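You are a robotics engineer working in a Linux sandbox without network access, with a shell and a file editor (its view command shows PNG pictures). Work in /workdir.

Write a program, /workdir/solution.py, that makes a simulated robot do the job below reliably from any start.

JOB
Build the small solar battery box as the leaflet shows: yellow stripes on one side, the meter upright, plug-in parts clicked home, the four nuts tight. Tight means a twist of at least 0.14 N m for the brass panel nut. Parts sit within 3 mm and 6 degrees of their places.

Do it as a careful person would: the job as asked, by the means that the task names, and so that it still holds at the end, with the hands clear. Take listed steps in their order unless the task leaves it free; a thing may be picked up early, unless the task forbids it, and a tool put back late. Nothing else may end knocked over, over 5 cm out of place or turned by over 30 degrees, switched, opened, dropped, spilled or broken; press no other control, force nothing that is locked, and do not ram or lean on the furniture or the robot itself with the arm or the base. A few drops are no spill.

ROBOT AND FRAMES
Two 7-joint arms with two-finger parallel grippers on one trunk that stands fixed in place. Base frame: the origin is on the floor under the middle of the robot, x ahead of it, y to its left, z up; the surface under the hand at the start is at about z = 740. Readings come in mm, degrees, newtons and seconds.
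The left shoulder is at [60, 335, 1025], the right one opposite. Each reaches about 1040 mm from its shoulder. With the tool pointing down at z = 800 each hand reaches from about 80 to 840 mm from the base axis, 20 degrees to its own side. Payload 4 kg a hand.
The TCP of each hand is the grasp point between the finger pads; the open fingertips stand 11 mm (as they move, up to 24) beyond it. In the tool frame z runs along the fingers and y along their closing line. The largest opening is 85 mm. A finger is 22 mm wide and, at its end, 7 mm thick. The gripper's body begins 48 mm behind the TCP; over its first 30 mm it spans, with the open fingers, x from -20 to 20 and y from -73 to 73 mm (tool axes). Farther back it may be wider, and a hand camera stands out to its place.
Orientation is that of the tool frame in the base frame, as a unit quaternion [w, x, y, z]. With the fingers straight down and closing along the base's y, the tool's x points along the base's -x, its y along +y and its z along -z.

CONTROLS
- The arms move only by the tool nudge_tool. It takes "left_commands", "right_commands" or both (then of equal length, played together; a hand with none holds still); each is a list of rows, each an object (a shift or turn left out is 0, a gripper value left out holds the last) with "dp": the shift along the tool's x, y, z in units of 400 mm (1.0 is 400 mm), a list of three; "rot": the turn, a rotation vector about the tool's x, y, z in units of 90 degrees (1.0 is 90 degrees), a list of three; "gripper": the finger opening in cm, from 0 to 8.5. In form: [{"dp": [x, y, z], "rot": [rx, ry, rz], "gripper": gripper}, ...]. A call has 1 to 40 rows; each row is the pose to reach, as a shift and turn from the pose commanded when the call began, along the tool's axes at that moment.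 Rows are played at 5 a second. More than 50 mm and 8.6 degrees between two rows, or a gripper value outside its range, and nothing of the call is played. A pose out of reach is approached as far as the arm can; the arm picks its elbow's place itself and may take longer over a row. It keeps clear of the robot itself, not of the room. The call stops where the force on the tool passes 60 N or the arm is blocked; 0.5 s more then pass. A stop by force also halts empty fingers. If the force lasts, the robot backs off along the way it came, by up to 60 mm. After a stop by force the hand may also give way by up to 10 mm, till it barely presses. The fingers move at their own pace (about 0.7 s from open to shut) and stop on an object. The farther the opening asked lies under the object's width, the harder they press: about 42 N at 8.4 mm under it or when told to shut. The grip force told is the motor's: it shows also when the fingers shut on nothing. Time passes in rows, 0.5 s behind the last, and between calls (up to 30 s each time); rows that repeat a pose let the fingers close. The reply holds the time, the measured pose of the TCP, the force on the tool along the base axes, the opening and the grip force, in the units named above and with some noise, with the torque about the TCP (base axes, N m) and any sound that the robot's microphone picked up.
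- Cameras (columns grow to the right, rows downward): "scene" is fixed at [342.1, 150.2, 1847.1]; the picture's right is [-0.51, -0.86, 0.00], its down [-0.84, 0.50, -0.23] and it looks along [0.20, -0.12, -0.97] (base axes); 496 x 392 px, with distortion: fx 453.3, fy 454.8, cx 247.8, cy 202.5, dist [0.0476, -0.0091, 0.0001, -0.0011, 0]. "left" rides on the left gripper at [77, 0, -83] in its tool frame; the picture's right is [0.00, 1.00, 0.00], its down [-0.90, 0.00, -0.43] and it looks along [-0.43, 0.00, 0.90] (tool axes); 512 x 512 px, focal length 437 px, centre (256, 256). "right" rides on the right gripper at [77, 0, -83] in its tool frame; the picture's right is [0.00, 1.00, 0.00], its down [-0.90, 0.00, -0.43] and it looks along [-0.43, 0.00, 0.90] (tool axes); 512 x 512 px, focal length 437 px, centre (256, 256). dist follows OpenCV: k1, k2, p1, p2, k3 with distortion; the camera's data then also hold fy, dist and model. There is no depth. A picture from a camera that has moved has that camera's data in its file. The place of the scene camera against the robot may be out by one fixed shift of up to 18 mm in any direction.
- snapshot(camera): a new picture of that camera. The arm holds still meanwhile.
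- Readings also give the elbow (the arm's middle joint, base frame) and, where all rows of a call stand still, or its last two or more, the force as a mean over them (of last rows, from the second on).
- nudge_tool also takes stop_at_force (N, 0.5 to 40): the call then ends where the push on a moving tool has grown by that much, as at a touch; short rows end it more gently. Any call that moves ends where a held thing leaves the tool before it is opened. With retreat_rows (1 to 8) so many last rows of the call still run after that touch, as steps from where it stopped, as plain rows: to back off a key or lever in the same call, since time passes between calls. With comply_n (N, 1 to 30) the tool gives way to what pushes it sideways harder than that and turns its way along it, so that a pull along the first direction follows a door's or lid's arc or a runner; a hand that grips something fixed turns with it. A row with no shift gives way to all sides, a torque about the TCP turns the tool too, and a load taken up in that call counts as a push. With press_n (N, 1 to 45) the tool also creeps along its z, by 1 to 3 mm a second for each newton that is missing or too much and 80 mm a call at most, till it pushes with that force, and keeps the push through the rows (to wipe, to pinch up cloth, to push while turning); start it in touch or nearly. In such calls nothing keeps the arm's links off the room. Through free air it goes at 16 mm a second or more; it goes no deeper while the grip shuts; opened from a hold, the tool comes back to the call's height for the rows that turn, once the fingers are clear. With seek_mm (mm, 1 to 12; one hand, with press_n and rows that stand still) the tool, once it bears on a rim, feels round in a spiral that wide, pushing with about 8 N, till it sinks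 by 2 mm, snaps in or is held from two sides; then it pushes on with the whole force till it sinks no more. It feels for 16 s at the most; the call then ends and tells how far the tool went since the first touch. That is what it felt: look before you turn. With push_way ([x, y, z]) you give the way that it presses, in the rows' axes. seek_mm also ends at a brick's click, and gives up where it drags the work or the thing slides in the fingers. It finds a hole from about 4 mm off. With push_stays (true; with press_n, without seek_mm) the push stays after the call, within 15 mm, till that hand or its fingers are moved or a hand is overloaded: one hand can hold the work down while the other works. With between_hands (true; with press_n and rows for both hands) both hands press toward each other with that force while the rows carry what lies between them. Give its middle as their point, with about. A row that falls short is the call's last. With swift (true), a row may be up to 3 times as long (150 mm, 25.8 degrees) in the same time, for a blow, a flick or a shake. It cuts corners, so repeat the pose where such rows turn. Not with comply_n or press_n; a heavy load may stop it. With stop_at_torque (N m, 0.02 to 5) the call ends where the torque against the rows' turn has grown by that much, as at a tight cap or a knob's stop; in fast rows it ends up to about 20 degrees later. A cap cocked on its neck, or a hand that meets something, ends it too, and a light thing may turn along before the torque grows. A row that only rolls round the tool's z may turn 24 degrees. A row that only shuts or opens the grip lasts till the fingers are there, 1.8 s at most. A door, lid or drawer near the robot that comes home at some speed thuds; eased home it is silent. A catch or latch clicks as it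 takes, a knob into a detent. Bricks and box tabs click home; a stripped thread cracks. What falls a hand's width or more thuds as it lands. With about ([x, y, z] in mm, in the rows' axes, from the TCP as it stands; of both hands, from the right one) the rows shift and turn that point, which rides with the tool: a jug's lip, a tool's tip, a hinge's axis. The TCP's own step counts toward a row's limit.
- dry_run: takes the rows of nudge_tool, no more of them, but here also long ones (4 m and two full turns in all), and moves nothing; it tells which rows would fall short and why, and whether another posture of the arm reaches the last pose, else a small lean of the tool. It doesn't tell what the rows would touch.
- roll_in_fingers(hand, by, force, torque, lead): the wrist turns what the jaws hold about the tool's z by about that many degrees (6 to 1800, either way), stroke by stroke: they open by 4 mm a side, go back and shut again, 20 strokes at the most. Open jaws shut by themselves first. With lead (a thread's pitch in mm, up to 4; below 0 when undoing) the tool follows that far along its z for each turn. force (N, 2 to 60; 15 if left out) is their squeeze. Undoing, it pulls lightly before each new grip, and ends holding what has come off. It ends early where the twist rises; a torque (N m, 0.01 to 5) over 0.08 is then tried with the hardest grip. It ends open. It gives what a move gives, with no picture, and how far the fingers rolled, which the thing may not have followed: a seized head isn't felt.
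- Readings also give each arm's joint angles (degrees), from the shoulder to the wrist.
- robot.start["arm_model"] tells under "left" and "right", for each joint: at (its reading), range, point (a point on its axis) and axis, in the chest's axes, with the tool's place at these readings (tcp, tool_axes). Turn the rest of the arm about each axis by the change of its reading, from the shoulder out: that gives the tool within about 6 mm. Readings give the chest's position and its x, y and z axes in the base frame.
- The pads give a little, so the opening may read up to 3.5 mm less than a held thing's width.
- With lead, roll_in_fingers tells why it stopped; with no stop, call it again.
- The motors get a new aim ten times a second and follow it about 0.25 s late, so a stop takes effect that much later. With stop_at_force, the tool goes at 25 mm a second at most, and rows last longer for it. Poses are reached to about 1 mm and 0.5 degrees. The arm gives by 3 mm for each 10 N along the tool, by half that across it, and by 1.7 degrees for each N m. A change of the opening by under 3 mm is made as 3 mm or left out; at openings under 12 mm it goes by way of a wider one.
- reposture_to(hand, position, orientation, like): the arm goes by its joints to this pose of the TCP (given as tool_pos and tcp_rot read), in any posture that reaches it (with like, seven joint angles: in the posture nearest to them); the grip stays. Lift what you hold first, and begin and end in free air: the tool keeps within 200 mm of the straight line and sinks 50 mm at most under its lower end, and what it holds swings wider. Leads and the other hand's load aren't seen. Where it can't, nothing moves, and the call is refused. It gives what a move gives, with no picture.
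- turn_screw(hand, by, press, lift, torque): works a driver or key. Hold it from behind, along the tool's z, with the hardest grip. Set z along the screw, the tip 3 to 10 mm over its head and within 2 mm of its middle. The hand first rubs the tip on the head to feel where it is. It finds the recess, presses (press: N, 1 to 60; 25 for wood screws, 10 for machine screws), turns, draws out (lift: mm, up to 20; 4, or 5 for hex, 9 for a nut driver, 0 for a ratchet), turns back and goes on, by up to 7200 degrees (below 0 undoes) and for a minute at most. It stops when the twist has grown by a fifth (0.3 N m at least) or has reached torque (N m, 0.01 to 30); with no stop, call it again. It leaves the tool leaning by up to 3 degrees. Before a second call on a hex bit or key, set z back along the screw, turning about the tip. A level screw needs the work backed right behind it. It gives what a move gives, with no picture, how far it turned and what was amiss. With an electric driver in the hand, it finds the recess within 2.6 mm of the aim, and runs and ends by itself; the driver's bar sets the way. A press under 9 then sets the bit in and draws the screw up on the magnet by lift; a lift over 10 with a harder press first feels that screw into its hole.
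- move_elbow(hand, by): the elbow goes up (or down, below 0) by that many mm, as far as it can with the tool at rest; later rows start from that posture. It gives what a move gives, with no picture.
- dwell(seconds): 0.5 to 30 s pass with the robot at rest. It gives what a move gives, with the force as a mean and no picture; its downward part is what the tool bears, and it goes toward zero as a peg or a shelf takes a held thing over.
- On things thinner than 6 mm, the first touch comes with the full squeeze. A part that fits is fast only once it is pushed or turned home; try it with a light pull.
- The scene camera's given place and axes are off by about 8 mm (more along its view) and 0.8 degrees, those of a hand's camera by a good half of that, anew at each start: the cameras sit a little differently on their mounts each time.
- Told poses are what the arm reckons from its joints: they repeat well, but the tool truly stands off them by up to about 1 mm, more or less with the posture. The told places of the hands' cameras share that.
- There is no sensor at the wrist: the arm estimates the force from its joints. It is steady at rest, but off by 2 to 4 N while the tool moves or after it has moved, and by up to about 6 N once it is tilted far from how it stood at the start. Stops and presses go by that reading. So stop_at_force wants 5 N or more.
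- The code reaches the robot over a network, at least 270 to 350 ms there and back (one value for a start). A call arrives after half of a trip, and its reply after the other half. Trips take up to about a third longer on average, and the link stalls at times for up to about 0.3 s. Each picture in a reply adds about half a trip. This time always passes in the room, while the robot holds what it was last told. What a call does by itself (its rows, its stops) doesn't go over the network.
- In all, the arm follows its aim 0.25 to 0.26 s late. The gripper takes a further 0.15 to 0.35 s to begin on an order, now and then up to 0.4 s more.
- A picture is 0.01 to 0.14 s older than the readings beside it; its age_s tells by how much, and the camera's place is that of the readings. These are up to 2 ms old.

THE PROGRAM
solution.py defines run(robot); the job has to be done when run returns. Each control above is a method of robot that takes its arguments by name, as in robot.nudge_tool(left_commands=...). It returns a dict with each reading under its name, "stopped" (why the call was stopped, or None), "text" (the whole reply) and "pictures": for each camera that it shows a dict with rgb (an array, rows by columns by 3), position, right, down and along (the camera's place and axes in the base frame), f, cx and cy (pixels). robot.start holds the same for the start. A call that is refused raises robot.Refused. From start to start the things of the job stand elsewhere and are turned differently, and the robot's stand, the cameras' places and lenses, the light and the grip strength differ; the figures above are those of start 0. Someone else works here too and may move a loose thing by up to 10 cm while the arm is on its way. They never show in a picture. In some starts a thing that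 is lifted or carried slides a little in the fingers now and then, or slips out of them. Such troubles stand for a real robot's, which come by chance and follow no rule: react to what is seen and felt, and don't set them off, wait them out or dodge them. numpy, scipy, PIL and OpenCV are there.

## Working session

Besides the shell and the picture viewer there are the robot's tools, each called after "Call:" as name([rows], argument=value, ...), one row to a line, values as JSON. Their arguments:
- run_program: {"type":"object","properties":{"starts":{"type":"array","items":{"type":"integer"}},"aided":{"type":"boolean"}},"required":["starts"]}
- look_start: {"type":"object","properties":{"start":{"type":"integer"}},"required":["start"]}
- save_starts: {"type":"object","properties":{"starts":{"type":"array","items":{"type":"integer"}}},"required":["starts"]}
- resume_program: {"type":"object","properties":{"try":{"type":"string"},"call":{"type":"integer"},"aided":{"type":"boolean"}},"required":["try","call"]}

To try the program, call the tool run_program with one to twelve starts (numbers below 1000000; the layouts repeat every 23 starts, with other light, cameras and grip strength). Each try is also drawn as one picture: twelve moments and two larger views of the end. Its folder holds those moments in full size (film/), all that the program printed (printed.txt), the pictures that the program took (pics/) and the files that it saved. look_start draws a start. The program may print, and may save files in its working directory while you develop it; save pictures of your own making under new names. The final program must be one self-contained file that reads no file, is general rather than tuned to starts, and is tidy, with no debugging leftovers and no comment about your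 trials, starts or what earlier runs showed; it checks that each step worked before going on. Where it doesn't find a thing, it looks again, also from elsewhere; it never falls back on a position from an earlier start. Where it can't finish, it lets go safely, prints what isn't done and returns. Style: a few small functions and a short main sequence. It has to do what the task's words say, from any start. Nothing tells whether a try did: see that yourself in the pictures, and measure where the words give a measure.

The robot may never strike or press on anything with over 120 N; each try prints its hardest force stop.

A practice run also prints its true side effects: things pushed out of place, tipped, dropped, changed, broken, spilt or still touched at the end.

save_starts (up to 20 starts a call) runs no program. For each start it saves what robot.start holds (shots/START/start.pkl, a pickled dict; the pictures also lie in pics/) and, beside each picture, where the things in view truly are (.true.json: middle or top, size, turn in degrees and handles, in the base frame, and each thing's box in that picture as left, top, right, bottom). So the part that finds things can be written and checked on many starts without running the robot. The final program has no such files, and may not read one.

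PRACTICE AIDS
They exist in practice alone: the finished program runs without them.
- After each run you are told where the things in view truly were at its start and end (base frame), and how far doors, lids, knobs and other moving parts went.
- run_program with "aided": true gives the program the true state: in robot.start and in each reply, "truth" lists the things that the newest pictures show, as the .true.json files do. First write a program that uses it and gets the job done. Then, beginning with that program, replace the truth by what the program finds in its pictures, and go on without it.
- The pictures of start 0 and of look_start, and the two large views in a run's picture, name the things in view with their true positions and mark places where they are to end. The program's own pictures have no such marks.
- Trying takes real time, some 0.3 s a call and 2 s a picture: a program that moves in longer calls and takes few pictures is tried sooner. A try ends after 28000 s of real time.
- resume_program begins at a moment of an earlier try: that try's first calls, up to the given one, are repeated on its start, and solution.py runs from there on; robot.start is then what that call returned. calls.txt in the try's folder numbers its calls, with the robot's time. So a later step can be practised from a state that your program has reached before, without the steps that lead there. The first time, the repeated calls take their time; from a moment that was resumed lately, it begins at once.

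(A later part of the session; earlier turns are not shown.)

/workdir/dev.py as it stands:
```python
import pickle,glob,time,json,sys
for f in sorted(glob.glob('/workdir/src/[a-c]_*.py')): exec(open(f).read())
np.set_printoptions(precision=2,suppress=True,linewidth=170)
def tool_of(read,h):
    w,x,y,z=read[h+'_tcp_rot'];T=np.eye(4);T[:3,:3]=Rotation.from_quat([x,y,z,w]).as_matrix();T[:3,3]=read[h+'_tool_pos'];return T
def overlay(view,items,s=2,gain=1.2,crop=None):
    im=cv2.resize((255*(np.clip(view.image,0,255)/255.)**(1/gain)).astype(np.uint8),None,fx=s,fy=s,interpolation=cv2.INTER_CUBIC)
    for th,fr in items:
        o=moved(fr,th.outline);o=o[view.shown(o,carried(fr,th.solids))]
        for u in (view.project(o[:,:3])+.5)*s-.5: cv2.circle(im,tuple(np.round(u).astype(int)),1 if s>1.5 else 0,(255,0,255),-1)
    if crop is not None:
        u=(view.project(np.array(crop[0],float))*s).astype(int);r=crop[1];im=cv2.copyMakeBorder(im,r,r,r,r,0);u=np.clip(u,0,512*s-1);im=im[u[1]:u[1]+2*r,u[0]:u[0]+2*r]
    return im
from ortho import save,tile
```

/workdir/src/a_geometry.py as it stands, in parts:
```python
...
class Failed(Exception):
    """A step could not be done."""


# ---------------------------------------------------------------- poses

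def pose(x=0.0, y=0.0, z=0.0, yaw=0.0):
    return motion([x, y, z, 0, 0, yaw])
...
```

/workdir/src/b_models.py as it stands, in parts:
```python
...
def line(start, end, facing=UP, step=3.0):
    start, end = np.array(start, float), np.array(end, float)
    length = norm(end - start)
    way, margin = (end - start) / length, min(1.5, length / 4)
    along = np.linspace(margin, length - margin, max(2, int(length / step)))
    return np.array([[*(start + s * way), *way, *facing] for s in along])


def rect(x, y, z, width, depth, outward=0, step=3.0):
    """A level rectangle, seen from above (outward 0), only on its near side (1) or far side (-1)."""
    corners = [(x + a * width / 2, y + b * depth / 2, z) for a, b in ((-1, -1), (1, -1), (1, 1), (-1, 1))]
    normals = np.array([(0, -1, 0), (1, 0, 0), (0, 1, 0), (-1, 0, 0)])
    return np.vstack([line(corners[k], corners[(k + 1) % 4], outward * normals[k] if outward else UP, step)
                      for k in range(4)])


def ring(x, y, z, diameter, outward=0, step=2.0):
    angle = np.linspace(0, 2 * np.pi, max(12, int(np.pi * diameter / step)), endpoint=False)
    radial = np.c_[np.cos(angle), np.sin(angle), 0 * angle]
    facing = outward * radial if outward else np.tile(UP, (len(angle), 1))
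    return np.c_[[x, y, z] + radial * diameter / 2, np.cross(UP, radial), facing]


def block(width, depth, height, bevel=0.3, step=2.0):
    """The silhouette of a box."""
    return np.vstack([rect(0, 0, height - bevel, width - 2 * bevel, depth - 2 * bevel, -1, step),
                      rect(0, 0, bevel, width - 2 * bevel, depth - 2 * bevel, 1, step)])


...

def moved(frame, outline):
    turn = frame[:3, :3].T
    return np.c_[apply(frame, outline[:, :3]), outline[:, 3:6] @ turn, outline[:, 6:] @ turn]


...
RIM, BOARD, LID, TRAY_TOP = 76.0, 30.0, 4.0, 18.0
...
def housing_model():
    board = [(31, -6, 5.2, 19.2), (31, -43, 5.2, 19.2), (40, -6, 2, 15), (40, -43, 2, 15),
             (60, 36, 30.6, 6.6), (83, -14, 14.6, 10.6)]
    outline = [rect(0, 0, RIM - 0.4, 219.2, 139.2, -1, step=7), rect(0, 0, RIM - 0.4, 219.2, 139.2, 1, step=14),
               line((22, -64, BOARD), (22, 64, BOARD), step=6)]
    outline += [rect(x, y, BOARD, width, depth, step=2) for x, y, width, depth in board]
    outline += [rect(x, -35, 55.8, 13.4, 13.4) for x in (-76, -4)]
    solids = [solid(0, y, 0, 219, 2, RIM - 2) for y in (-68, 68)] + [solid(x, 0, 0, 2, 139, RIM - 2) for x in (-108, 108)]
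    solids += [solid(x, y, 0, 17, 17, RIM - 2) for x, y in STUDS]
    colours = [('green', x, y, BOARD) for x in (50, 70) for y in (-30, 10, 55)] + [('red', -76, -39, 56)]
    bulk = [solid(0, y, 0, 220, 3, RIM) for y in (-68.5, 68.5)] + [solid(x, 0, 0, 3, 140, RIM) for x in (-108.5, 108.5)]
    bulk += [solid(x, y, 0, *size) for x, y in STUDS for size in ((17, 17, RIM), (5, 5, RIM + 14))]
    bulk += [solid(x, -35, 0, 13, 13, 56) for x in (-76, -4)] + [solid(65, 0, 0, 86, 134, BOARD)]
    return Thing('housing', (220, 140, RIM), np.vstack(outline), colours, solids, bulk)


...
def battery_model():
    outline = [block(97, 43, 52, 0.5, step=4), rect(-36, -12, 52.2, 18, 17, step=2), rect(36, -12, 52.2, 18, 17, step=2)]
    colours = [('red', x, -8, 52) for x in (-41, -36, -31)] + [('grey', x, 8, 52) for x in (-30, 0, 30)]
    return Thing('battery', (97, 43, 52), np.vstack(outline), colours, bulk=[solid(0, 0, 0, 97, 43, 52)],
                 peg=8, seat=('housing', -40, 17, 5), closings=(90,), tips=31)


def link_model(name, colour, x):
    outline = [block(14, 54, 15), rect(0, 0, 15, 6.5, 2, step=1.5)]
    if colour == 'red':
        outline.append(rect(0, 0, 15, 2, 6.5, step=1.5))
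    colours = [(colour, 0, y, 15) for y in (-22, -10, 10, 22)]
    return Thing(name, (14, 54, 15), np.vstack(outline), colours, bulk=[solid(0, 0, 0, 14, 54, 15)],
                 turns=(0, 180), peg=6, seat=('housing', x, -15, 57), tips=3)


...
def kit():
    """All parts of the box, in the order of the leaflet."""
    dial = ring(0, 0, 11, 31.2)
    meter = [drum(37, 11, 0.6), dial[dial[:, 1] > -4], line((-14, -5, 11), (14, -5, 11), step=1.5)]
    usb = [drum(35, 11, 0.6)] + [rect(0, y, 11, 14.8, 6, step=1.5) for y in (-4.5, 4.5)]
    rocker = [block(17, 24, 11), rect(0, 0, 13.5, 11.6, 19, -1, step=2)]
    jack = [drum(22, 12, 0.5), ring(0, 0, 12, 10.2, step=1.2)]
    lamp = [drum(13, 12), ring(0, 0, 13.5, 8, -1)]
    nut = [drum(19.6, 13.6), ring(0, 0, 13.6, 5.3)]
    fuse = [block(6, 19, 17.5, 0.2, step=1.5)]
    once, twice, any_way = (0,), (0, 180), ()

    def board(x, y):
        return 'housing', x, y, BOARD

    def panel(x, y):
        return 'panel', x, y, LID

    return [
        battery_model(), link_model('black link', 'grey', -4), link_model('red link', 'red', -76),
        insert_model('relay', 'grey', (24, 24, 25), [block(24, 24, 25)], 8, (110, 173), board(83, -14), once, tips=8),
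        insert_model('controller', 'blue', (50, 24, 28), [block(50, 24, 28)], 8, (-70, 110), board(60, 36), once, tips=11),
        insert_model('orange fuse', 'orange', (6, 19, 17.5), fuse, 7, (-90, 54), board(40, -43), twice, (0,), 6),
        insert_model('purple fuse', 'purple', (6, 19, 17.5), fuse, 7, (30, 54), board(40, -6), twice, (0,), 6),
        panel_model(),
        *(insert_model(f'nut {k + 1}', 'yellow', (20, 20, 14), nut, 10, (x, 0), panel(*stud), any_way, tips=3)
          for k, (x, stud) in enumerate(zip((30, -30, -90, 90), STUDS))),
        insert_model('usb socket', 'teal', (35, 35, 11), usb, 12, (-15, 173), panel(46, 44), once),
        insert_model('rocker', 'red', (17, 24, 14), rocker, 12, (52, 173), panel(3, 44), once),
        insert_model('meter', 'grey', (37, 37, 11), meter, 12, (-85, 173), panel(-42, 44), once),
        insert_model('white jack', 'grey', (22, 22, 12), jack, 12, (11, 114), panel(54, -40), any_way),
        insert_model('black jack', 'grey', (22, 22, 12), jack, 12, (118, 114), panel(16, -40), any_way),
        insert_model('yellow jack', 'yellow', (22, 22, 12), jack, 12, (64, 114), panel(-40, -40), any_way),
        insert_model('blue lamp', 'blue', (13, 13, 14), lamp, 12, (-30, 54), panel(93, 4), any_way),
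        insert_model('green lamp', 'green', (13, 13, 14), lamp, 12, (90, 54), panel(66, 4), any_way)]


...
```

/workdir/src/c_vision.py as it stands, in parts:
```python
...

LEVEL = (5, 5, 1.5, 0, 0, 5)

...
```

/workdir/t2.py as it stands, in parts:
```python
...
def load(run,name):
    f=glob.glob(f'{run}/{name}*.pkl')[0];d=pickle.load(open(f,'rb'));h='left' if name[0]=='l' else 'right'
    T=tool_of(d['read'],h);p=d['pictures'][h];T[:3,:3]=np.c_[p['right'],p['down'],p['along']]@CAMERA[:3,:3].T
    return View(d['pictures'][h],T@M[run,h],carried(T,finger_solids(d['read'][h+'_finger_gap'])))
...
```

```bash
cd /workdir && cat x1.py x2.py dbg.py sheet.py
```

```text
import copy
def look_pose(hand,tool,point,dist):
    tool=pose(*-tool[:3,3])@tool
    return hand.drawn_in(pose(*(point-apply(tool@CAMERA,[0,0.05*dist,dist])))@tool)
CNT=[0]
def nm(s): CNT[0]+=1;return f'{CNT[0]:03d}_{s}'.replace(' ','_')
def take(b,part,goals):
  for attempt in range(5):
    way=b.plan(part,b.where(part),goals())
    if way is None: return None
    hand,grasp,width=way.hand,way.grasp,way.width;b.use(hand)
    at=b.where(part);print('TAKE',part.name,hand.side,'yaw',hand.yaw(at@grasp).round(),'lean',(180-tilt_of(grasp)).round(),'w',width)
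    hand.travel(look_pose(hand,at@grasp,at[:3,3]+[0,0,part.size[2]],180 if part.size[0]<60 else 200),gap=min(85,width+12))
    v=hand.view();items=[]
    if part.host:
        ok=b.see(v,b.things[part.host]);items.append((b.model(b.things[part.host]),b.where(b.things[part.host])))
        if not ok: print(' host not seen')
    at,sh=fit(v,part,b.where(part),(2,2,0,0,0,2 if part.turns else 0) if part.host else LEVEL);print(' fit',tw(inv(b.where(part))@at),round(sh,2))
    dump_view(nm(f'take_{part.name}'),hand,v,items+[(part,at)])
    if sh<.65:
        if part.host: raise Failed('lost '+part.name)
        if not b.spot(v,part,part.at[:3,3],120): b.survey([part])
        continue
    if not part.host: at[2,3]=part.at[2,3] if part.name=='relay' else TABLE;part.at=at
    target=at@grasp
    hand.move(raised(target,part.size[2]+15))
    hand.move(raised(target,part.size[2]-part.tips+5))
    hand.move(target,stop_at_force=10)
    e0=twist_of(inv(target)@hand.tool)
    hand.grip(0)
    hold=inv(hand.tool)@at
    print(' err',e0,'gap',hand.gap,'F',hand.reading[hand.side+'_wrist_force'])
    if abs(hand.gap-width)>4:
        hand.grip(width+12);hand.move(raised(hand.tool,50));continue
    hand.hold=inv(grasp);hand.load=part;part.host=None;part.at=at
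    if not (hand.move(raised(hand.tool,20),step=10) and hand.move(hand.drawn_in(raised(hand.tool,TRAVEL-hand.tool[2,3])))) or hand.gap<width-4:
        print(' SLIPPED');continue
    return way
def put(b,way,part,force,seek=3,host=None,peg=None):
    hand=way.hand;peg=part.peg if peg is None else peg
    host=b.things[host or part.seat[0]];rel=inv(b.where(host))@way.goal
    seat=way.goal;tool=seat@inv(hand.hold)
    lp=look_pose(hand,tool,seat[:3,3],190)
    lp=hand.drawn_in(raised(lp,max(0,TABLE+130-(lp@hand.hold)[2,3])))
    hand.travel(lp)
    v=hand.view()
    T=v.camera@inv(hand.mount)
    inh,sh=fit(v,part,T@hand.hold,(2,2,.7,2,2,2 if part.turns else 0));print(' inhand',twist_of(inv(T@hand.hold)@inh),round(sh,2),'gap',hand.gap)
    v2=copy.copy(v);v2.solids=v.solids+carried(inh,[solid(0,0,-part.peg,*part.size[:2],part.size[2]+part.peg)] if part.name!='panel' else [solid(0,0,0,222,142,4)])
    old=b.where(host);m=b.model(host)
    if part.name!='panel': ok=b.see(v2,host)
    f,s2=fit(v2,m,b.where(host));print(' host',tw(inv(old)@f),round(s2,2),tw(f))
    dump_view(nm(f'put_{part.name}'),hand,v,[(m,f),(part,inh)])
    seat=b.where(host)@rel;target=seat@inv(hand.hold)
    hand.move(hand.drawn_in(raised(target,(lp[2,3]-target[2,3]))),raised(target,peg+12))
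    hand.move(raised(target,peg+2),stop_at_force=8)
    print(' above',twist_of(inv(raised(target,peg+2))@hand.tool),'F',hand.reading[hand.side+'_wrist_force'])
    hand.move(raised(target,-2),stop_at_force=7,step=3);d=twist_of(inv(seat)@hand.tool@hand.hold);print(' down',d,'F',hand.reading[hand.side+'_wrist_force'])
    if seek and d[2]>peg-1.5:
        hand.press(force,seek_mm=seek);print(' sought',twist_of(inv(seat)@hand.tool@hand.hold))
    if force:
        hand.press(force,rows=8);print(' seated',twist_of(inv(seat)@hand.tool@hand.hold))
    part.host=host.name;part.place=rel
def release(b,hand,part):
    hand.grip(hand.gap+5);print(' open',hand.gap,hand.tool[:3,3],'F',hand.reading[hand.side+'_wrist_force'])
    hand.move(raised(hand.tool,15),step=10);hand.move(hand.drawn_in(raised(hand.tool,45)))
    hand.load=None
def check(b,hand,part):
    at=b.where(part);lp=look_pose(hand,hand.tool,at[:3,3],190);hand.move(hand.drawn_in(raised(lp,max(0,TABLE+150-lp[2,3]))),gap=60)
    v=hand.view();host=b.things[part.host];ok=b.see(v,host);at=b.where(part)
    f,sh=fit(v,part,at,(2,2,3,0,0,3 if part.turns else 0));print(' check',ok,twist_of(inv(at)@f),round(sh,2))
    dump_view(nm(f'chk_{part.name}'),hand,v,[(b.model(host),b.where(host)),(part,f)])
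def save_state(b,name,robot):
    print('STATE',name,'call',robot.n);keep('state_'+name.replace(' ','_'),[h.mount for h in b.hands],{n:(t.at,t.host,t.place) for n,t in b.things.items()},b.hands.index(b.busy))
def load_state(b,f):
    ms,th,k=pickle.load(open(f,'rb'));b.busy=b.hands[k]
    for h,m in zip(b.hands,ms): h.mount=m
    for n,(at,host,place) in th.items(): t=b.things[n];t.at,t.host,t.place=at,host,place
def install(b,part,force,seek=3):
    way=take(b,part,lambda:b.seats(part));put(b,way,part,force,seek);release(b,way.hand,part);check(b,way.hand,part)
def pull(b,dx,dy):
    H=b.things['housing'];hand=b.hands[0];b.use(hand)
    t=H.at@tool_pose(0,-68.5,RIM-16+fingertip(3),180)
    hand.travel(raised(t,30),gap=20);hand.move(t,stop_at_force=10);hand.grip(0);print('wall',hand.gap,hand.reading['left_wrist_force'])
    sh=H.at@pose(dx,dy)@inv(H.at);hand.move(sh@hand.tool,step=8);print(hand.reading['left_wrist_force'],hand.reading['left_moment']);hand.grip(20);hand.move(raised(hand.tool,60))
    H.at=sh@H.at;hand.move(look_pose(hand,hand.tool,H.at[:3,3]+[0,0,40],230));v=hand.view();old=H.at;print(b.see(v,H),tw(inv(old)@H.at));dump_view(nm('pulled'),hand,v,[(b.model(H),H.at)])
def run(robot):
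    robot=Spy(robot);b=Bench(robot);T=b.things
    for h in b.hands[::-1]: h.calibrate()
    b.hands[1].park()
    b.survey([t for t in b.things.values() if not t.host])
    for n in ('battery','black link','red link'):
        install(b,T[n],12 if n=='battery' else 25)
    pull(b,-10,-82)
    install(b,T['controller'],35)
    h=b.hands[0];b.use(h);H=T['housing'];h.travel(look_pose(h,H.at@tool_pose(0,0,0,180),H.at[:3,3]+[0,0,40],230));v=h.view();old=H.at;print(b.see(v,H),tw(inv(old)@H.at))
    install(b,T['panel'],12);save_state(b,'panel',robot)
    p=T['nut 1'];way=take(b,p,lambda:b.seats(p));put(b,way,p,0,0);save_state(b,'nut',robot);h=way.hand
    robot.verbose=True
    h.press(5,rows=4);print(twist_of(inv(b.seat_of(p))@h.tool@h.hold))
    for k in range(3):
        h.reading=robot.roll_in_fingers(hand=h.side,by=360,force=15,torque=0.2,lead=1.0);print(twist_of(inv(b.seat_of(p))@h.tool@h.hold))
        v=h.view();dump_view(nm('roll'),h,v,[])
    robot.verbose=False
    release(b,h,p);check(b,h,p)


# ================= DEV ONLY
import pickle, time, os
np.set_printoptions(precision=2, suppress=True, linewidth=200)
STD = ('time', 'left', 'right', 'chest', 'truth')
class Spy:
    def __init__(s, robot):
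        s.r = robot; s.start = robot.start; s.Refused = robot.Refused; s.n = 0; s.truth = robot.start.get('truth'); s.verbose = False
    def __getattr__(s, name):
        def call(**kw):
            out = getattr(s.r, name)(**kw); s.n += 1
            if out.get('truth'): s.truth = out['truth']
            if name == 'snapshot': return out
            side = kw.get('hand') or ('left' if 'left_commands' in kw else 'right')
            extra = [l.split("; the commanded")[0] for l in out["text"].split("\n") if l.strip() and not l.startswith(STD)]
            opts = {k: v for k, v in kw.items() if 'commands' not in k and k not in ('push_way', 'hand')}
            if extra or out['stopped'] or s.verbose or 'press_n' in kw or name != 'nudge_tool':
                print(f"  #{s.n} t{out.get('time')} {name} {side[0]} {opts} pos{out.get(side+'_tool_pos')} F{out.get(side+'_wrist_force')} M{out.get(side+'_moment')} gap{out.get(side+'_finger_gap')} {' | '.join(extra)[:400]}")
            return out
        return call
def tw(f): return np.r_[f[:3, 3], yaw_of(f), tilt_of(f)].round(2)
def keep(name, *things): pickle.dump(things, open(f'{name}.pkl', 'wb'))
def dump_view(name, hand, view, items):
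    im = cv2.resize(np.clip(view.image, 0, 255).astype(np.uint8), None, fx=2, fy=2, interpolation=cv2.INTER_CUBIC)
    for th, fr in items:
        o = moved(fr, th.outline); o = o[view.shown(o, carried(fr, th.solids))]
        for u in (view.project(o[:, :3]) + .5) * 2 - .5: cv2.circle(im, tuple(np.round(u).astype(int)), 1, (255, 0, 255), -1)
    cv2.imwrite(f'{name}.jpg', im[..., ::-1])
    keep(name, np.clip(view.image, 0, 255).astype(np.float16), view.camera, view.solids, hand.tool, hand.gap, [(th.name, fr) for th, fr in items])
_cm = camera_mount
def camera_mount(shots):
    M, sh = _cm(shots); print('MOUNT', [g for g, _ in shots], M[:3, 3] - [77, 0, -83.2], twist_of(inv(CAMERA) @ M)[3:], round(sh, 2)); return M, sh
import cv2,glob,sys,numpy as np
from ortho import tile
r=sys.argv[1];ims=[]
size=int(sys.argv[2])
for p in sys.argv[3:]:
    for f in sorted(glob.glob(f'runs/{r}/{p}*.jpg')):
        im=cv2.imread(f);im=(255*(im/255.)**.75).astype(np.uint8);im=cv2.resize(im,(size,size),interpolation=cv2.INTER_AREA);cv2.putText(im,f.split('/')[-1][:-4],(4,14),0,.5,(0,255,255));ims.append(im)
cv2.imwrite('pics/m.png',tile(ims,min(len(ims),1560//size)))
```

View /workdir/start0/pics/000_scene.png

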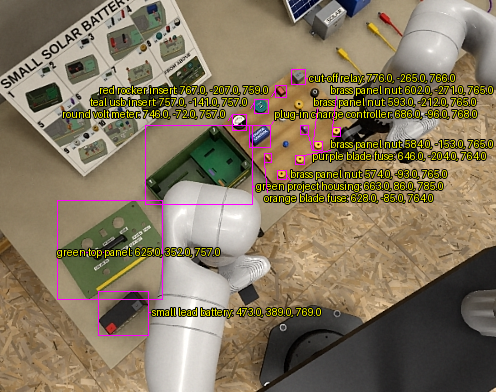

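```bash
cd /workdir && ls runs runs/016_start1 | head -100; cat plan_t.py; cat t7.py; python3 -c "
import json;d=json.load(open('shots/1/pics/000_scene.true.json'))
for t in (d if isinstance(d,list) else d.get('things',d)): print(t)" | cut -c1-220
```

```text
runs:
002_start1
004_start0
005_start0
006_start0
007_start0
008_start0
009_start1
009_start11
009_start16
009_start2
009_start22
009_start5
010_start0
011_start0
012_start0
013_start0
014_start1
015_start1
016_start1

runs/016_start1:
001_take_battery.jpg
001_take_battery.pkl
002_put_battery.jpg
002_put_battery.pkl
003_chk_battery.jpg
003_chk_battery.pkl
004_take_black_link.jpg
004_take_black_link.pkl
005_put_black_link.jpg
005_put_black_link.pkl
006_chk_black_link.jpg
006_chk_black_link.pkl
007_take_red_link.jpg
007_take_red_link.pkl
008_put_red_link.jpg
008_put_red_link.pkl
009_chk_red_link.jpg
009_chk_red_link.pkl
010_pulled.jpg
010_pulled.pkl
011_take_controller.jpg
011_take_controller.pkl
012_put_controller.jpg
012_put_controller.pkl
013_chk_controller.jpg
013_chk_controller.pkl
014_take_panel.jpg
014_take_panel.pkl
015_put_panel.jpg
015_put_panel.pkl
016_chk_panel.jpg
016_chk_panel.pkl
017_take_nut_1.jpg
017_take_nut_1.pkl
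018_put_nut_1.jpg
018_put_nut_1.pkl
019_roll.jpg
019_roll.pkl
020_roll.jpg
020_roll.pkl
021_roll.jpg
021_roll.pkl
022_chk_nut_1.jpg
022_chk_nut_1.pkl
calls.txt
film
film.png
pics
printed.txt
solution.py
state_nut.pkl
state_panel.pkl
import glob,json,time,sys
for f in sorted(glob.glob('/workdir/src/[a-e]_*.py')): exec(open(f).read())
class R: start={}
def setup(s):
    T={}
    for f in glob.glob(f'shots/{s}/pics/*.true.json'):
        for t in json.load(open(f))['things']: T[t['name']]=t
    b=Bench(R);P=lambda n:pose(*T[n]['centre'][:2],740,T[n]['yaw']) if n in T else pose(520,420,740,-67)
    for k,n in {'housing':'green project housing','panel':'green top panel','battery':'small lead battery','red link':'red terminal link','black link':'black terminal link'}.items(): b.things[k].at=P(n)
    b.things['tray'].at=P('purple blade fuse')@pose(-30,-54);return b
if __name__=='__main__':
  for s in range(23):
    b=setup(s);out=[];t=time.time()
    for p in b.parts:
        if p.name=='relay': b.things['housing'].at=b.things['housing'].at@pose(0,-82)
        w=b.plan(p,b.where(p),b.seats(p))
        if w is None: out.append(p.name[:3]+':--');p.host=p.seat[0];p.place=pose(*p.seat[1:]);continue
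        b.busy=w.hand;room=clearance(w.goal@w.grasp,w.width+4,b.obstacles(p));r0=clearance(b.where(p)@w.grasp,w.width+10,b.obstacles(p))
        out.append(f"{p.name[:3]}:{w.hand.side[0]}{w.hand.yaw(w.goal@w.grasp):.0f}"+(f"/{180-tilt_of(w.grasp):.0f}" if tilt_of(w.grasp)<179 else '')+(f"!{room:.1f},{r0:.1f}" if min(room,r0)<1.4 else ''))
        p.host=p.seat[0];p.place=inv(b.where(b.things[p.host]))@w.goal
    print(s,' '.join(out),round(time.time()-t))
from dev import *
import os
exec(open('src/d_hand.py').read())
M=pickle.load(open('mounts.pkl','rb'))
def old(run,name,mount=None):
    f=glob.glob(f'{run}/{name}*.pkl')[0];d=pickle.load(open(f,'rb'));h='left' if name[0]=='l' else 'right'
    T=tool_of(d['read'],h);p=d['pictures'][h];T[:3,:3]=np.c_[p['right'],p['down'],p['along']]@CAMERA[:3,:3].T
    return View(p,T@(M[run,h] if mount is None else mount),carried(T,finger_solids(d['read'][h+'_finger_gap'],1.2)))
def dump(f):
    im,cam,solids,tool,gap,items=pickle.load(open(f,'rb'))
    v=View(dict(rgb=np.zeros((4,4,3)),f=437.3,cx=256,cy=256),cam,solids);v.image=im.astype(np.float32);v.tool=tool;v.gap=gap;v.items=items;v.name=f
    return v
def things():
    K={p.name:p for p in kit()};K['housing']=housing_model();K['tray']=tray_model();return K
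def truth(s):
    out={}
    for f in glob.glob(f'shots/{s}/pics/*.true.json'):
        for t in json.load(open(f))['things']: out[t['name']]=t
    return out
def tray_views():
    K=things();m=laden(K['tray'],[p for p in K.values() if p.host]);out=[]
    for s in (1,2,5,11,16,22):
        t=truth(s)['purple blade fuse'];g=pose(*t['centre'][:2],740,t['yaw'])@pose(-30,-54)
        for n in range(16,24):
            v=old(f'runs/009_start{s}',f'r{n}');f,sh=fit(v,m,g,(5,5,1,0,0,5))
            if sh>.7: out.append((v,f))
    return out
def zoom(v,th,fr,r=22,px=300,gain=1.4):
    c=apply(fr,[0,0,th.size[2]/2]);u=v.project(c);s=px/(2*r*v.focal/norm(c-v.camera[:3,3]))
    A=np.array([[s,0,px/2-s*u[0]],[0,s,px/2-s*u[1]]]);im=cv2.warpAffine((255*(np.clip(v.image,0,255)/255.)**(1/gain)).astype(np.uint8),A,(px,px),flags=cv2.INTER_CUBIC)
    o=moved(fr,th.outline);o=o[v.shown(o,carried(fr,th.solids))]
    for w in v.project(o[:,:3])*s+A[:,2]: cv2.circle(im,tuple(np.round(w).astype(int)),1,(255,0,255),-1)
    return im
if __name__=='__main__':
    K=things();TV=tray_views();print(len(TV));ims=[]
    for n in ('blue lamp','rocker','controller','nut 2','yellow jack','meter'):
        p=K[n];c=[]
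        for v,f in TV:
            fr=f@p.place
            if v.in_sight(apply(fr,p.outline[:,:3])).all():
                d=v.camera[:3,3]-fr[:3,3];c.append((np.degrees(np.arccos(d[2]/norm(d))),norm(d),v,fr))
        c=sorted([x for x in c if x[1]<260] or c,key=lambda x:x[0]);print(n,len(c))
        for k in np.linspace(0,len(c)-1,3).astype(int): ims.append(zoom(c[k][2],p,c[k][3],max(p.size)*.8,256))
    save('m',tile(ims,6))
{'name': 'green project housing', 'centre': [663.0, 15.0, 785.0], 'size': [220.0, 140.0, 90.0], 'yaw': -78.0, 'tilt': 0, 'foot_top_z': [740.0, 830.0], 'box': [235, 116, 332, 193]}
{'name': 'small lead battery', 'centre': [463.0, 331.0, 769.0], 'size': [97.0, 43.0, 58.0], 'yaw': -90.0, 'tilt': 0, 'foot_top_z': [740.0, 798.0], 'box': [136, 109, 171, 143]}
{'name': 'green top panel', 'centre': [610.0, 262.0, 757.0], 'size': [220.0, 140.0, 34.0], 'yaw': -83.0, 'tilt': 0, 'foot_top_z': [740.0, 774.0], 'handles': [[610.0, 262.0, 767.0]], 'box': [189, 77, 256, 156]}
{'name': 'red terminal link', 'centre': [496.0, 137.0, 747.0], 'size': [14.0, 54.0, 15.0], 'yaw': -28.0, 'tilt': 0, 'foot_top_z': [740.0, 755.0], 'box': [202, 159, 211, 180]}
{'name': 'plug-in charge controller', 'centre': [691.0, -172.0, 768.0], 'size': [50.0, 24.0, 36.0], 'yaw': -85.0, 'tilt': 0, 'foot_top_z': [750.0, 786.0], 'box': [327, 198, 347, 220]}
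{'name': 'cut-off relay', 'centre': [771.0, -346.0, 766.0], 'size': [24.0, 24.0, 33.0], 'yaw': -85.0, 'tilt': 0, 'foot_top_z': [750.0, 783.0], 'box': [398, 235, 413, 249]}
{'name': 'purple blade fuse', 'centre': [645.0, -277.0, 764.0], 'size': [6.0, 19.0, 24.0], 'yaw': -85.0, 'tilt': 0, 'foot_top_z': [751.0, 776.0], 'box': [347, 247, 354, 256]}
{'name': 'orange blade fuse', 'centre': [634.0, -157.0, 764.0], 'size': [6.0, 19.0, 24.0], 'yaw': -85.0, 'tilt': 0, 'foot_top_z': [751.0, 776.0], 'box': [312, 215, 320, 222]}
{'name': 'brass panel nut', 'centre': [580.0, -162.0, 765.0], 'size': [20.0, 20.0, 14.0], 'yaw': -85.0, 'tilt': 0, 'foot_top_z': [758.0, 772.0], 'box': [298, 228, 306, 237]}
{'name': 'brass panel nut', 'centre': [586.0, -222.0, 765.0], 'size': [20.0, 20.0, 14.0], 'yaw': -85.0, 'tilt': 0, 'foot_top_z': [758.0, 772.0], 'box': [314, 245, 322, 253]}
{'name': 'brass panel nut', 'centre': [591.0, -282.0, 765.0], 'size': [20.0, 20.0, 14.0], 'yaw': -85.0, 'tilt': 0, 'foot_top_z': [758.0, 772.0], 'box': [332, 262, 340, 270]}
{'name': 'brass panel nut', 'centre': [597.0, -341.0, 765.0], 'size': [20.0, 20.0, 14.0], 'yaw': -85.0, 'tilt': 0, 'foot_top_z': [758.0, 772.0], 'box': [349, 279, 357, 288]}
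{'name': 'round volt meter', 'centre': [753.0, -151.0, 757.0], 'size': [37.0, 37.0, 23.0], 'yaw': -85.0, 'tilt': 0, 'foot_top_z': [746.0, 769.0], 'box': [341, 184, 356, 198]}
{'name': 'teal usb insert', 'centre': [759.0, -221.0, 757.0], 'size': [35.0, 35.0, 23.0], 'yaw': -85.0, 'tilt': 0, 'foot_top_z': [746.0, 769.0], 'box': [361, 203, 376, 217]}
{'name': 'red rocker insert', 'centre': [765.0, -288.0, 759.0], 'size': [17.0, 24.0, 26.0], 'yaw': -85.0, 'tilt': 0, 'foot_top_z': [746.0, 772.0], 'box': [381, 222, 393, 233]}
{'name': 'yellow jack insert', 'centre': [708.0, -305.0, 758.0], 'size': [22.0, 22.0, 24.0], 'yaw': -85.0, 'tilt': 0, 'foot_top_z': [746.0, 770.0], 'box': [371, 241, 381, 251]}
```

```bash
cd /workdir && ls runs/013_start0/*.jpg runs/012_start0/*.jpg | xargs -n1 basename | tr '\n' ' '; python3 sheet.py 016_start1 520 '002*' '005*' '012*' '015*' '017*' '018*'
```

```text
001_take_battery.jpg 002_put_battery.jpg 003_chk_battery.jpg 004_take_black_link.jpg 005_put_black_link.jpg 006_chk_black_link.jpg 007_take_red_link.jpg 008_put_red_link.jpg 009_chk_red_link.jpg 001_pulled.jpg 002_take_relay.jpg 003_put_relay.jpg 004_chk_relay.jpg 005_take_relay.jpg 006_put_relay.jpg 007_chk_relay.jpg 008_take_controller.jpg 009_put_controller.jpg 010_chk_controller.jpg 011_take_orange_fuse.jpg 012_put_orange_fuse.jpg 013_chk_orange_fuse.jpg 014_take_purple_fuse.jpg 015_put_purple_fuse.jpg 016_chk_purple_fuse.jpg 
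```

View /workdir/pics/m.png

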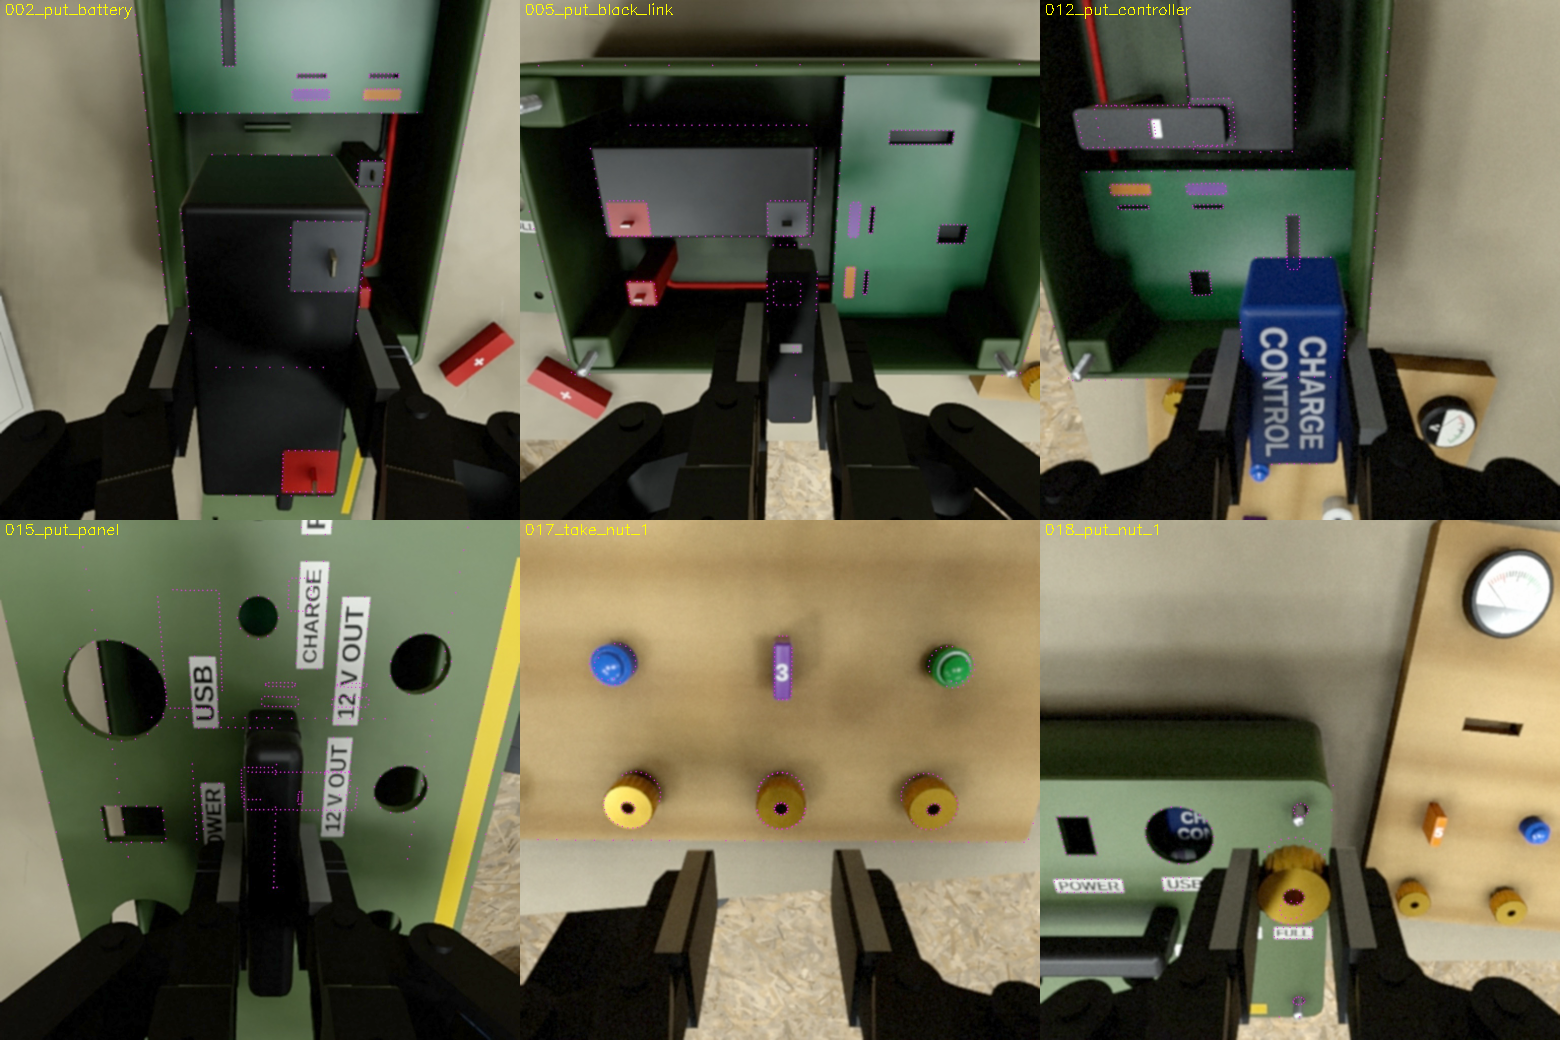

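```bash
cd /workdir && python3 - <<'EOF'
import re
s=open('src/b_models.py').read()
old=s[s.index('def block('):s.index('def moved(')]
new='''def block(width, depth, top, bottom, step=2.0):
    """The silhouette of a box."""
    return np.vstack([rect(0, 0, top, width, depth, -1, step), rect(0, 0, bottom, width, depth, 1, step)])


def drum(diameter, top, bottom=0.4):
    """The silhouette of a cylinder."""
    return np.vstack([ring(0, 0, top, diameter, -1), ring(0, 0, bottom, diameter, 1)])


'''
s=s.replace(old,new)
s=s.replace("""    outline = [rect(0, 0, RIM - 0.4, 219.2, 139.2, -1, step=7), rect(0, 0, RIM - 0.4, 219.2, 139.2, 1, step=14),
               line((22, -64, BOARD), (22, 64, BOARD), step=6)]""","""    outline = [rect(0, 0, RIM - 0.8, 219.5, 139.5, -1, step=7), line((22, -64, BOARD), (22, 64, BOARD), step=6)]""")
s=s.replace("rect(x, -35, 55.8, 13.4, 13.4)","rect(x, -35.3, 56.2, 12.6, 12.6)")
s=s.replace("""    outline = [block(97, 43, 52, 0.5, step=4), rect(-36, -12, 52.2, 18, 17, step=2), rect(36, -12, 52.2, 18, 17, step=2)]""","""    outline = [block(96, 42, 51.5, 0.5, step=4)] + [rect(x, -12, 52, 18, 16.6, step=2) for x in (-36, 36)]""")
s=s.replace("seat=('housing', -40, 17, 5)","seat=('housing', -40, 16.5, 5)")
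s=s.replace("outline = [block(14, 54, 15), rect(0, 0, 15, 6.5, 2, step=1.5)]","outline = [block(13.8, 53.9, 15, 0.3), rect(0, 0, 15.2, 6.4, 1.8, step=1.5)]")
s=s.replace("outline.append(rect(0, 0, 15, 2, 6.5, step=1.5))","outline.append(rect(0, 0, 15.2, 1.8, 6.4, step=1.5))")
s=s.replace("seat=('housing', x, -15, 57)","seat=('housing', x, -15.5, 57)")
old=s[s.index("    dial = ring("):s.index("    once, twice")]
new='''    dial = ring(0, 0, 11, 31.3)
    meter = [drum(36.6, 9.8), dial[dial[:, 1] > -4], line((-14, -5, 11), (14, -5, 11), step=1.5)]
    usb = [drum(34.2, 11.3)] + [rect(0, y, 11.6, 13.6, 4.4, step=1.5) for y in (-4.9, 4.9)]
    rocker = [block(16.4, 23.4, 9.6, 0.4)]
    jack, socket = drum(21.7, 11), ring(0, 0, 12.3, 10.2, step=1.2)
    lamp = [drum(13.5, 9.3), ring(0, 0, 12.9, 8.9, -1)]
    nut = [ring(0, 0, 13.9, 18.6), ring(0, 0, 13.9, 5)]
    fuse = [block(5.4, 18.6, 17.4, 1, step=1.5)]
'''
s=s.replace(old,new)
s=s.replace("[block(24, 24, 25)]","[block(23.7, 23.7, 24.7, 1.5)]").replace("[block(50, 24, 28)]","[block(49.4, 23.4, 27.5, 1)]")
s=s.replace("(22, 22, 12), jack, 12, (11, 114)","(22, 22, 12), [jack], 12, (10, 114)").replace("(22, 22, 12), jack, 12,","(22, 22, 12), [jack, socket], 12,")
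open('src/b_models.py','w').write(s)

s=open('src/a_geometry.py').read()
s=s.replace('''    """A step could not be done."""
''','''    """A step could not be done."""


class Setback(Exception):
    """Something went wrong that another attempt may put right."""
''')
open('src/a_geometry.py','w').write(s)
s=open('src/c_vision.py').read()
s=s.replace("LEVEL = (5, 5, 1.5, 0, 0, 5)","LEVEL = (5, 5, 0.15, 0, 0, 5)")
open('src/c_vision.py','w').write(s)
EOF
cat t8.py | head -60; cat dev.py
```

```text
from t7 import *
def tune(name,build,x0,views,solids=(),prior=0.3):
    """views: (view, frame)"""
    x=np.array(x0,float);keys=None
    for reach in (4,3,2,1.5,1.5):
        data=[]
        for v,f in views:
            o=moved(f,build(x));sh=v.shown(o,carried(f,solids))
            if sh.sum()>6: data.append((v,f,sh,*v.edges(o[sh],reach)))
        def res(y):
            o=build(y)
            return np.concatenate([((v.project(apply(f,o[sh,:3]))-fo)*ac).sum(1)*w for v,f,sh,fo,ac,w in data]+[prior*(y-x0)])
        x=least_squares(res,x,loss='cauchy',f_scale=reach/3).x
    r=res(x);print(name,len(data),x.round(2),'share',np.mean((abs(r)<1.2)&(r!=0)).round(2));return x
def scaled(o,sx,sy,z,x=0,y=0):
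    o=o.copy();o[:,0]=o[:,0]*sx+x;o[:,1]=o[:,1]*sy+y;o[:,2]=z;return o
def R(d,z,out=0,n=20,x=0,y=0): return scaled(ring(0,0,0,n,out),d/n,d/n,z,x,y)
def Q(w,d,z,out=0,x=0,y=0,n=(20,20)): return scaled(rect(0,0,0,*n,out,2),w/n[0],d/n[1],z,x,y)
if __name__=='__main__':
    K=things();TV=tray_views()
    for f in glob.glob('runs/01[136]_*/*take*.pkl'):
        v=dump(f)
        if v.items[0][0]=='tray' and ('013' in f and 'relay' in f or '011' in f and 'controller' in f or '016' in f and 'controller' in f): TV.append((v,v.items[0][1]))
    def V(*ns): return [(v,f@K[n].place) for v,f in TV for n in ns if norm((f@K[n].place)[:3,3]-v.camera[:3,3])<330]
    def sh(o,p): return moved(pose(p[0],p[1]),o)
    for n in (['blue lamp'],['green lamp']): tune(n,lambda p:sh(np.vstack([R(p[2],p[3],-1),R(p[4],0,1),R(p[5],p[6],-1)]),p),[0,0,13,10,13,8,13],V(*n))
    for n in ('white jack','yellow jack','black jack'): tune(n,lambda p:sh(np.vstack([R(p[2],p[3],-1),R(p[4],0.3,1),R(p[5],p[6])]),p),[0,0,21,11.5,21.5,10.2,12],V(n))
    tune('nut',lambda p:sh(np.vstack([R(p[2],p[3]),R(p[4],0.3,1),R(p[5],p[3])]),p),[0,0,19,13.6,19,5.3],V('nut 1','nut 2','nut 3','nut 4'))
    for n,x in (('controller',[50,24,28]),('relay',[24,24,25]),('orange fuse',[6,19,17.5]),('purple fuse',[6,19,17.5])):
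        tune(n,lambda p:sh(np.vstack([Q(p[2],p[3],p[4],-1),Q(p[2],p[3],p[5],1)]),p),[0,0,*x,0],V(n))
    tune('rocker',lambda p:sh(np.vstack([Q(p[2],p[3],p[4],-1),Q(p[2],p[3],0.3,1),Q(p[5],p[6],p[7],-1),Q(p[8],p[9],p[4],1)]),p),[0,0,17,24,11,11.6,19,13.5,12,19],V('rocker'))
    tune('usb',lambda p:sh(np.vstack([R(p[2],p[3],-1,30),R(p[4],.3,1,30),Q(p[5],p[6],p[7],0,0,p[8]),Q(p[5],p[6],p[7],0,0,-p[8])]),p),[0,0,34,10.5,34.4,14.8,6,11,4.5],V('usb socket'))
    d=lambda p:R(p[5],p[6],0,30)[ring(0,0,0,30)[:,1]>-3]
    tune('meter',lambda p:sh(np.vstack([R(p[2],p[3],-1,30),R(p[4],.3,1,30),d(p),line((-14,p[7],p[6]),(14,p[7],p[6]),step=1.5)]),p),[0,0,36,10.5,36.4,31.2,11,-5],V('meter'))
    tune('tray',lambda p:Q(p[2],p[3],18,-1,p[0],p[1],(60,60)),[10,88,260,224],TV)
    tune('tray near',lambda p:Q(p[2],p[3],18,1,p[0],p[1],(60,60)),[10,88,260,224],TV)
    # housing
    H=K['housing'];HV=[]
    core=replace(H,outline=H.outline[H.outline[:,2]<70])
    for s in (1,2,5,11,16,22):
        t=truth(s)['green project housing']
        for n in (10,11,12):
            v=old(f'runs/009_start{s}',f'l{n}');f,_=fit(v,H,pose(*t['centre'][:2],740,t['yaw']));HV.append((v,f))
    tune('rim far',lambda p:Q(p[0],p[1],p[2],-1,n=(60,40)),[219,139,75.6],HV,H.solids)
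    tune('rim near',lambda p:Q(p[0],p[1],p[2],1,n=(60,40)),[219,139,75.6],HV,H.solids)
    tune('rim inner',lambda p:Q(p[0],p[1],p[2],1,n=(60,40)),[213,133,75.6],HV)
    tune('posts',lambda p:np.vstack([Q(p[0],p[0],p[1],0,x,p[4]) for x in p[2:4]]),[13.4,55.8,-76,-4,-35],HV,H.solids)
    LV=[];BV=[];KV=[];RV=[]
    for f in sorted(glob.glob('runs/01[26]_*/*.pkl')+glob.glob('runs/013_*/*.pkl')):
        if 'state' in f or 'roll' in f: continue
        v=dump(f)
        if v.items[0][0]!='housing' or 'panel' in f or 'put_bat' in f: continue
        fr,s=fit(v,replace(H,solids=H.solids+[solid(-40,17,5,97,43,52)]),pose(*v.items[0][1][:2,3],740,yaw_of(v.items[0][1])),(3,3,.2,0,0,2));BV.append((v,fr))
        if '013' not in f and 'bat' not in f and 'put_black' not in f: KV.append((v,fr))
        if 'bat' not in f and 'black' not in f and 'put_red' not in f: RV.append((v,fr))
    tune('bat',lambda p:np.vstack([Q(p[2],p[3],p[4],0,p[0],p[1],(60,30))]+[Q(p[5],p[6],p[4],0,p[0]+s*p[7],p[1]+p[8]) for s in(-1,1)]),[-40,16.5,96,42,57,18,17,36,-12],BV,H.solids)
    for nm_,VV,x in (('black',KV,-4),('red',RV,-76)):
        tune(nm_,lambda p:np.vstack([Q(p[2],p[3],p[4],0,p[0],p[1],(14,50)),Q(p[5],p[6],p[4],0,p[0],p[1],(8,4))]),[x,-15.5,13.5,53.5,72.5,6.5,2.5],VV,H.solids)
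import pickle,glob,time,json,sys
for f in sorted(glob.glob('/workdir/src/[a-c]_*.py')): exec(open(f).read())
np.set_printoptions(precision=2,suppress=True,linewidth=170)
def tool_of(read,h):
    w,x,y,z=read[h+'_tcp_rot'];T=np.eye(4);T[:3,:3]=Rotation.from_quat([x,y,z,w]).as_matrix();T[:3,3]=read[h+'_tool_pos'];return T
def overlay(view,items,s=2,gain=1.2,crop=None):
    im=cv2.resize((255*(np.clip(view.image,0,255)/255.)**(1/gain)).astype(np.uint8),None,fx=s,fy=s,interpolation=cv2.INTER_CUBIC)
    for th,fr in items:
        o=moved(fr,th.outline);o=o[view.shown(o,carried(fr,th.solids))]
        for u in (view.project(o[:,:3])+.5)*s-.5: cv2.circle(im,tuple(np.round(u).astype(int)),1 if s>1.5 else 0,(255,0,255),-1)
    if crop is not None:
        u=(view.project(np.array(crop[0],float))*s).astype(int);r=crop[1];im=cv2.copyMakeBorder(im,r,r,r,r,0);u=np.clip(u,0,512*s-1);im=im[u[1]:u[1]+2*r,u[0]:u[0]+2*r]
    return im
from ortho import save,tile
```

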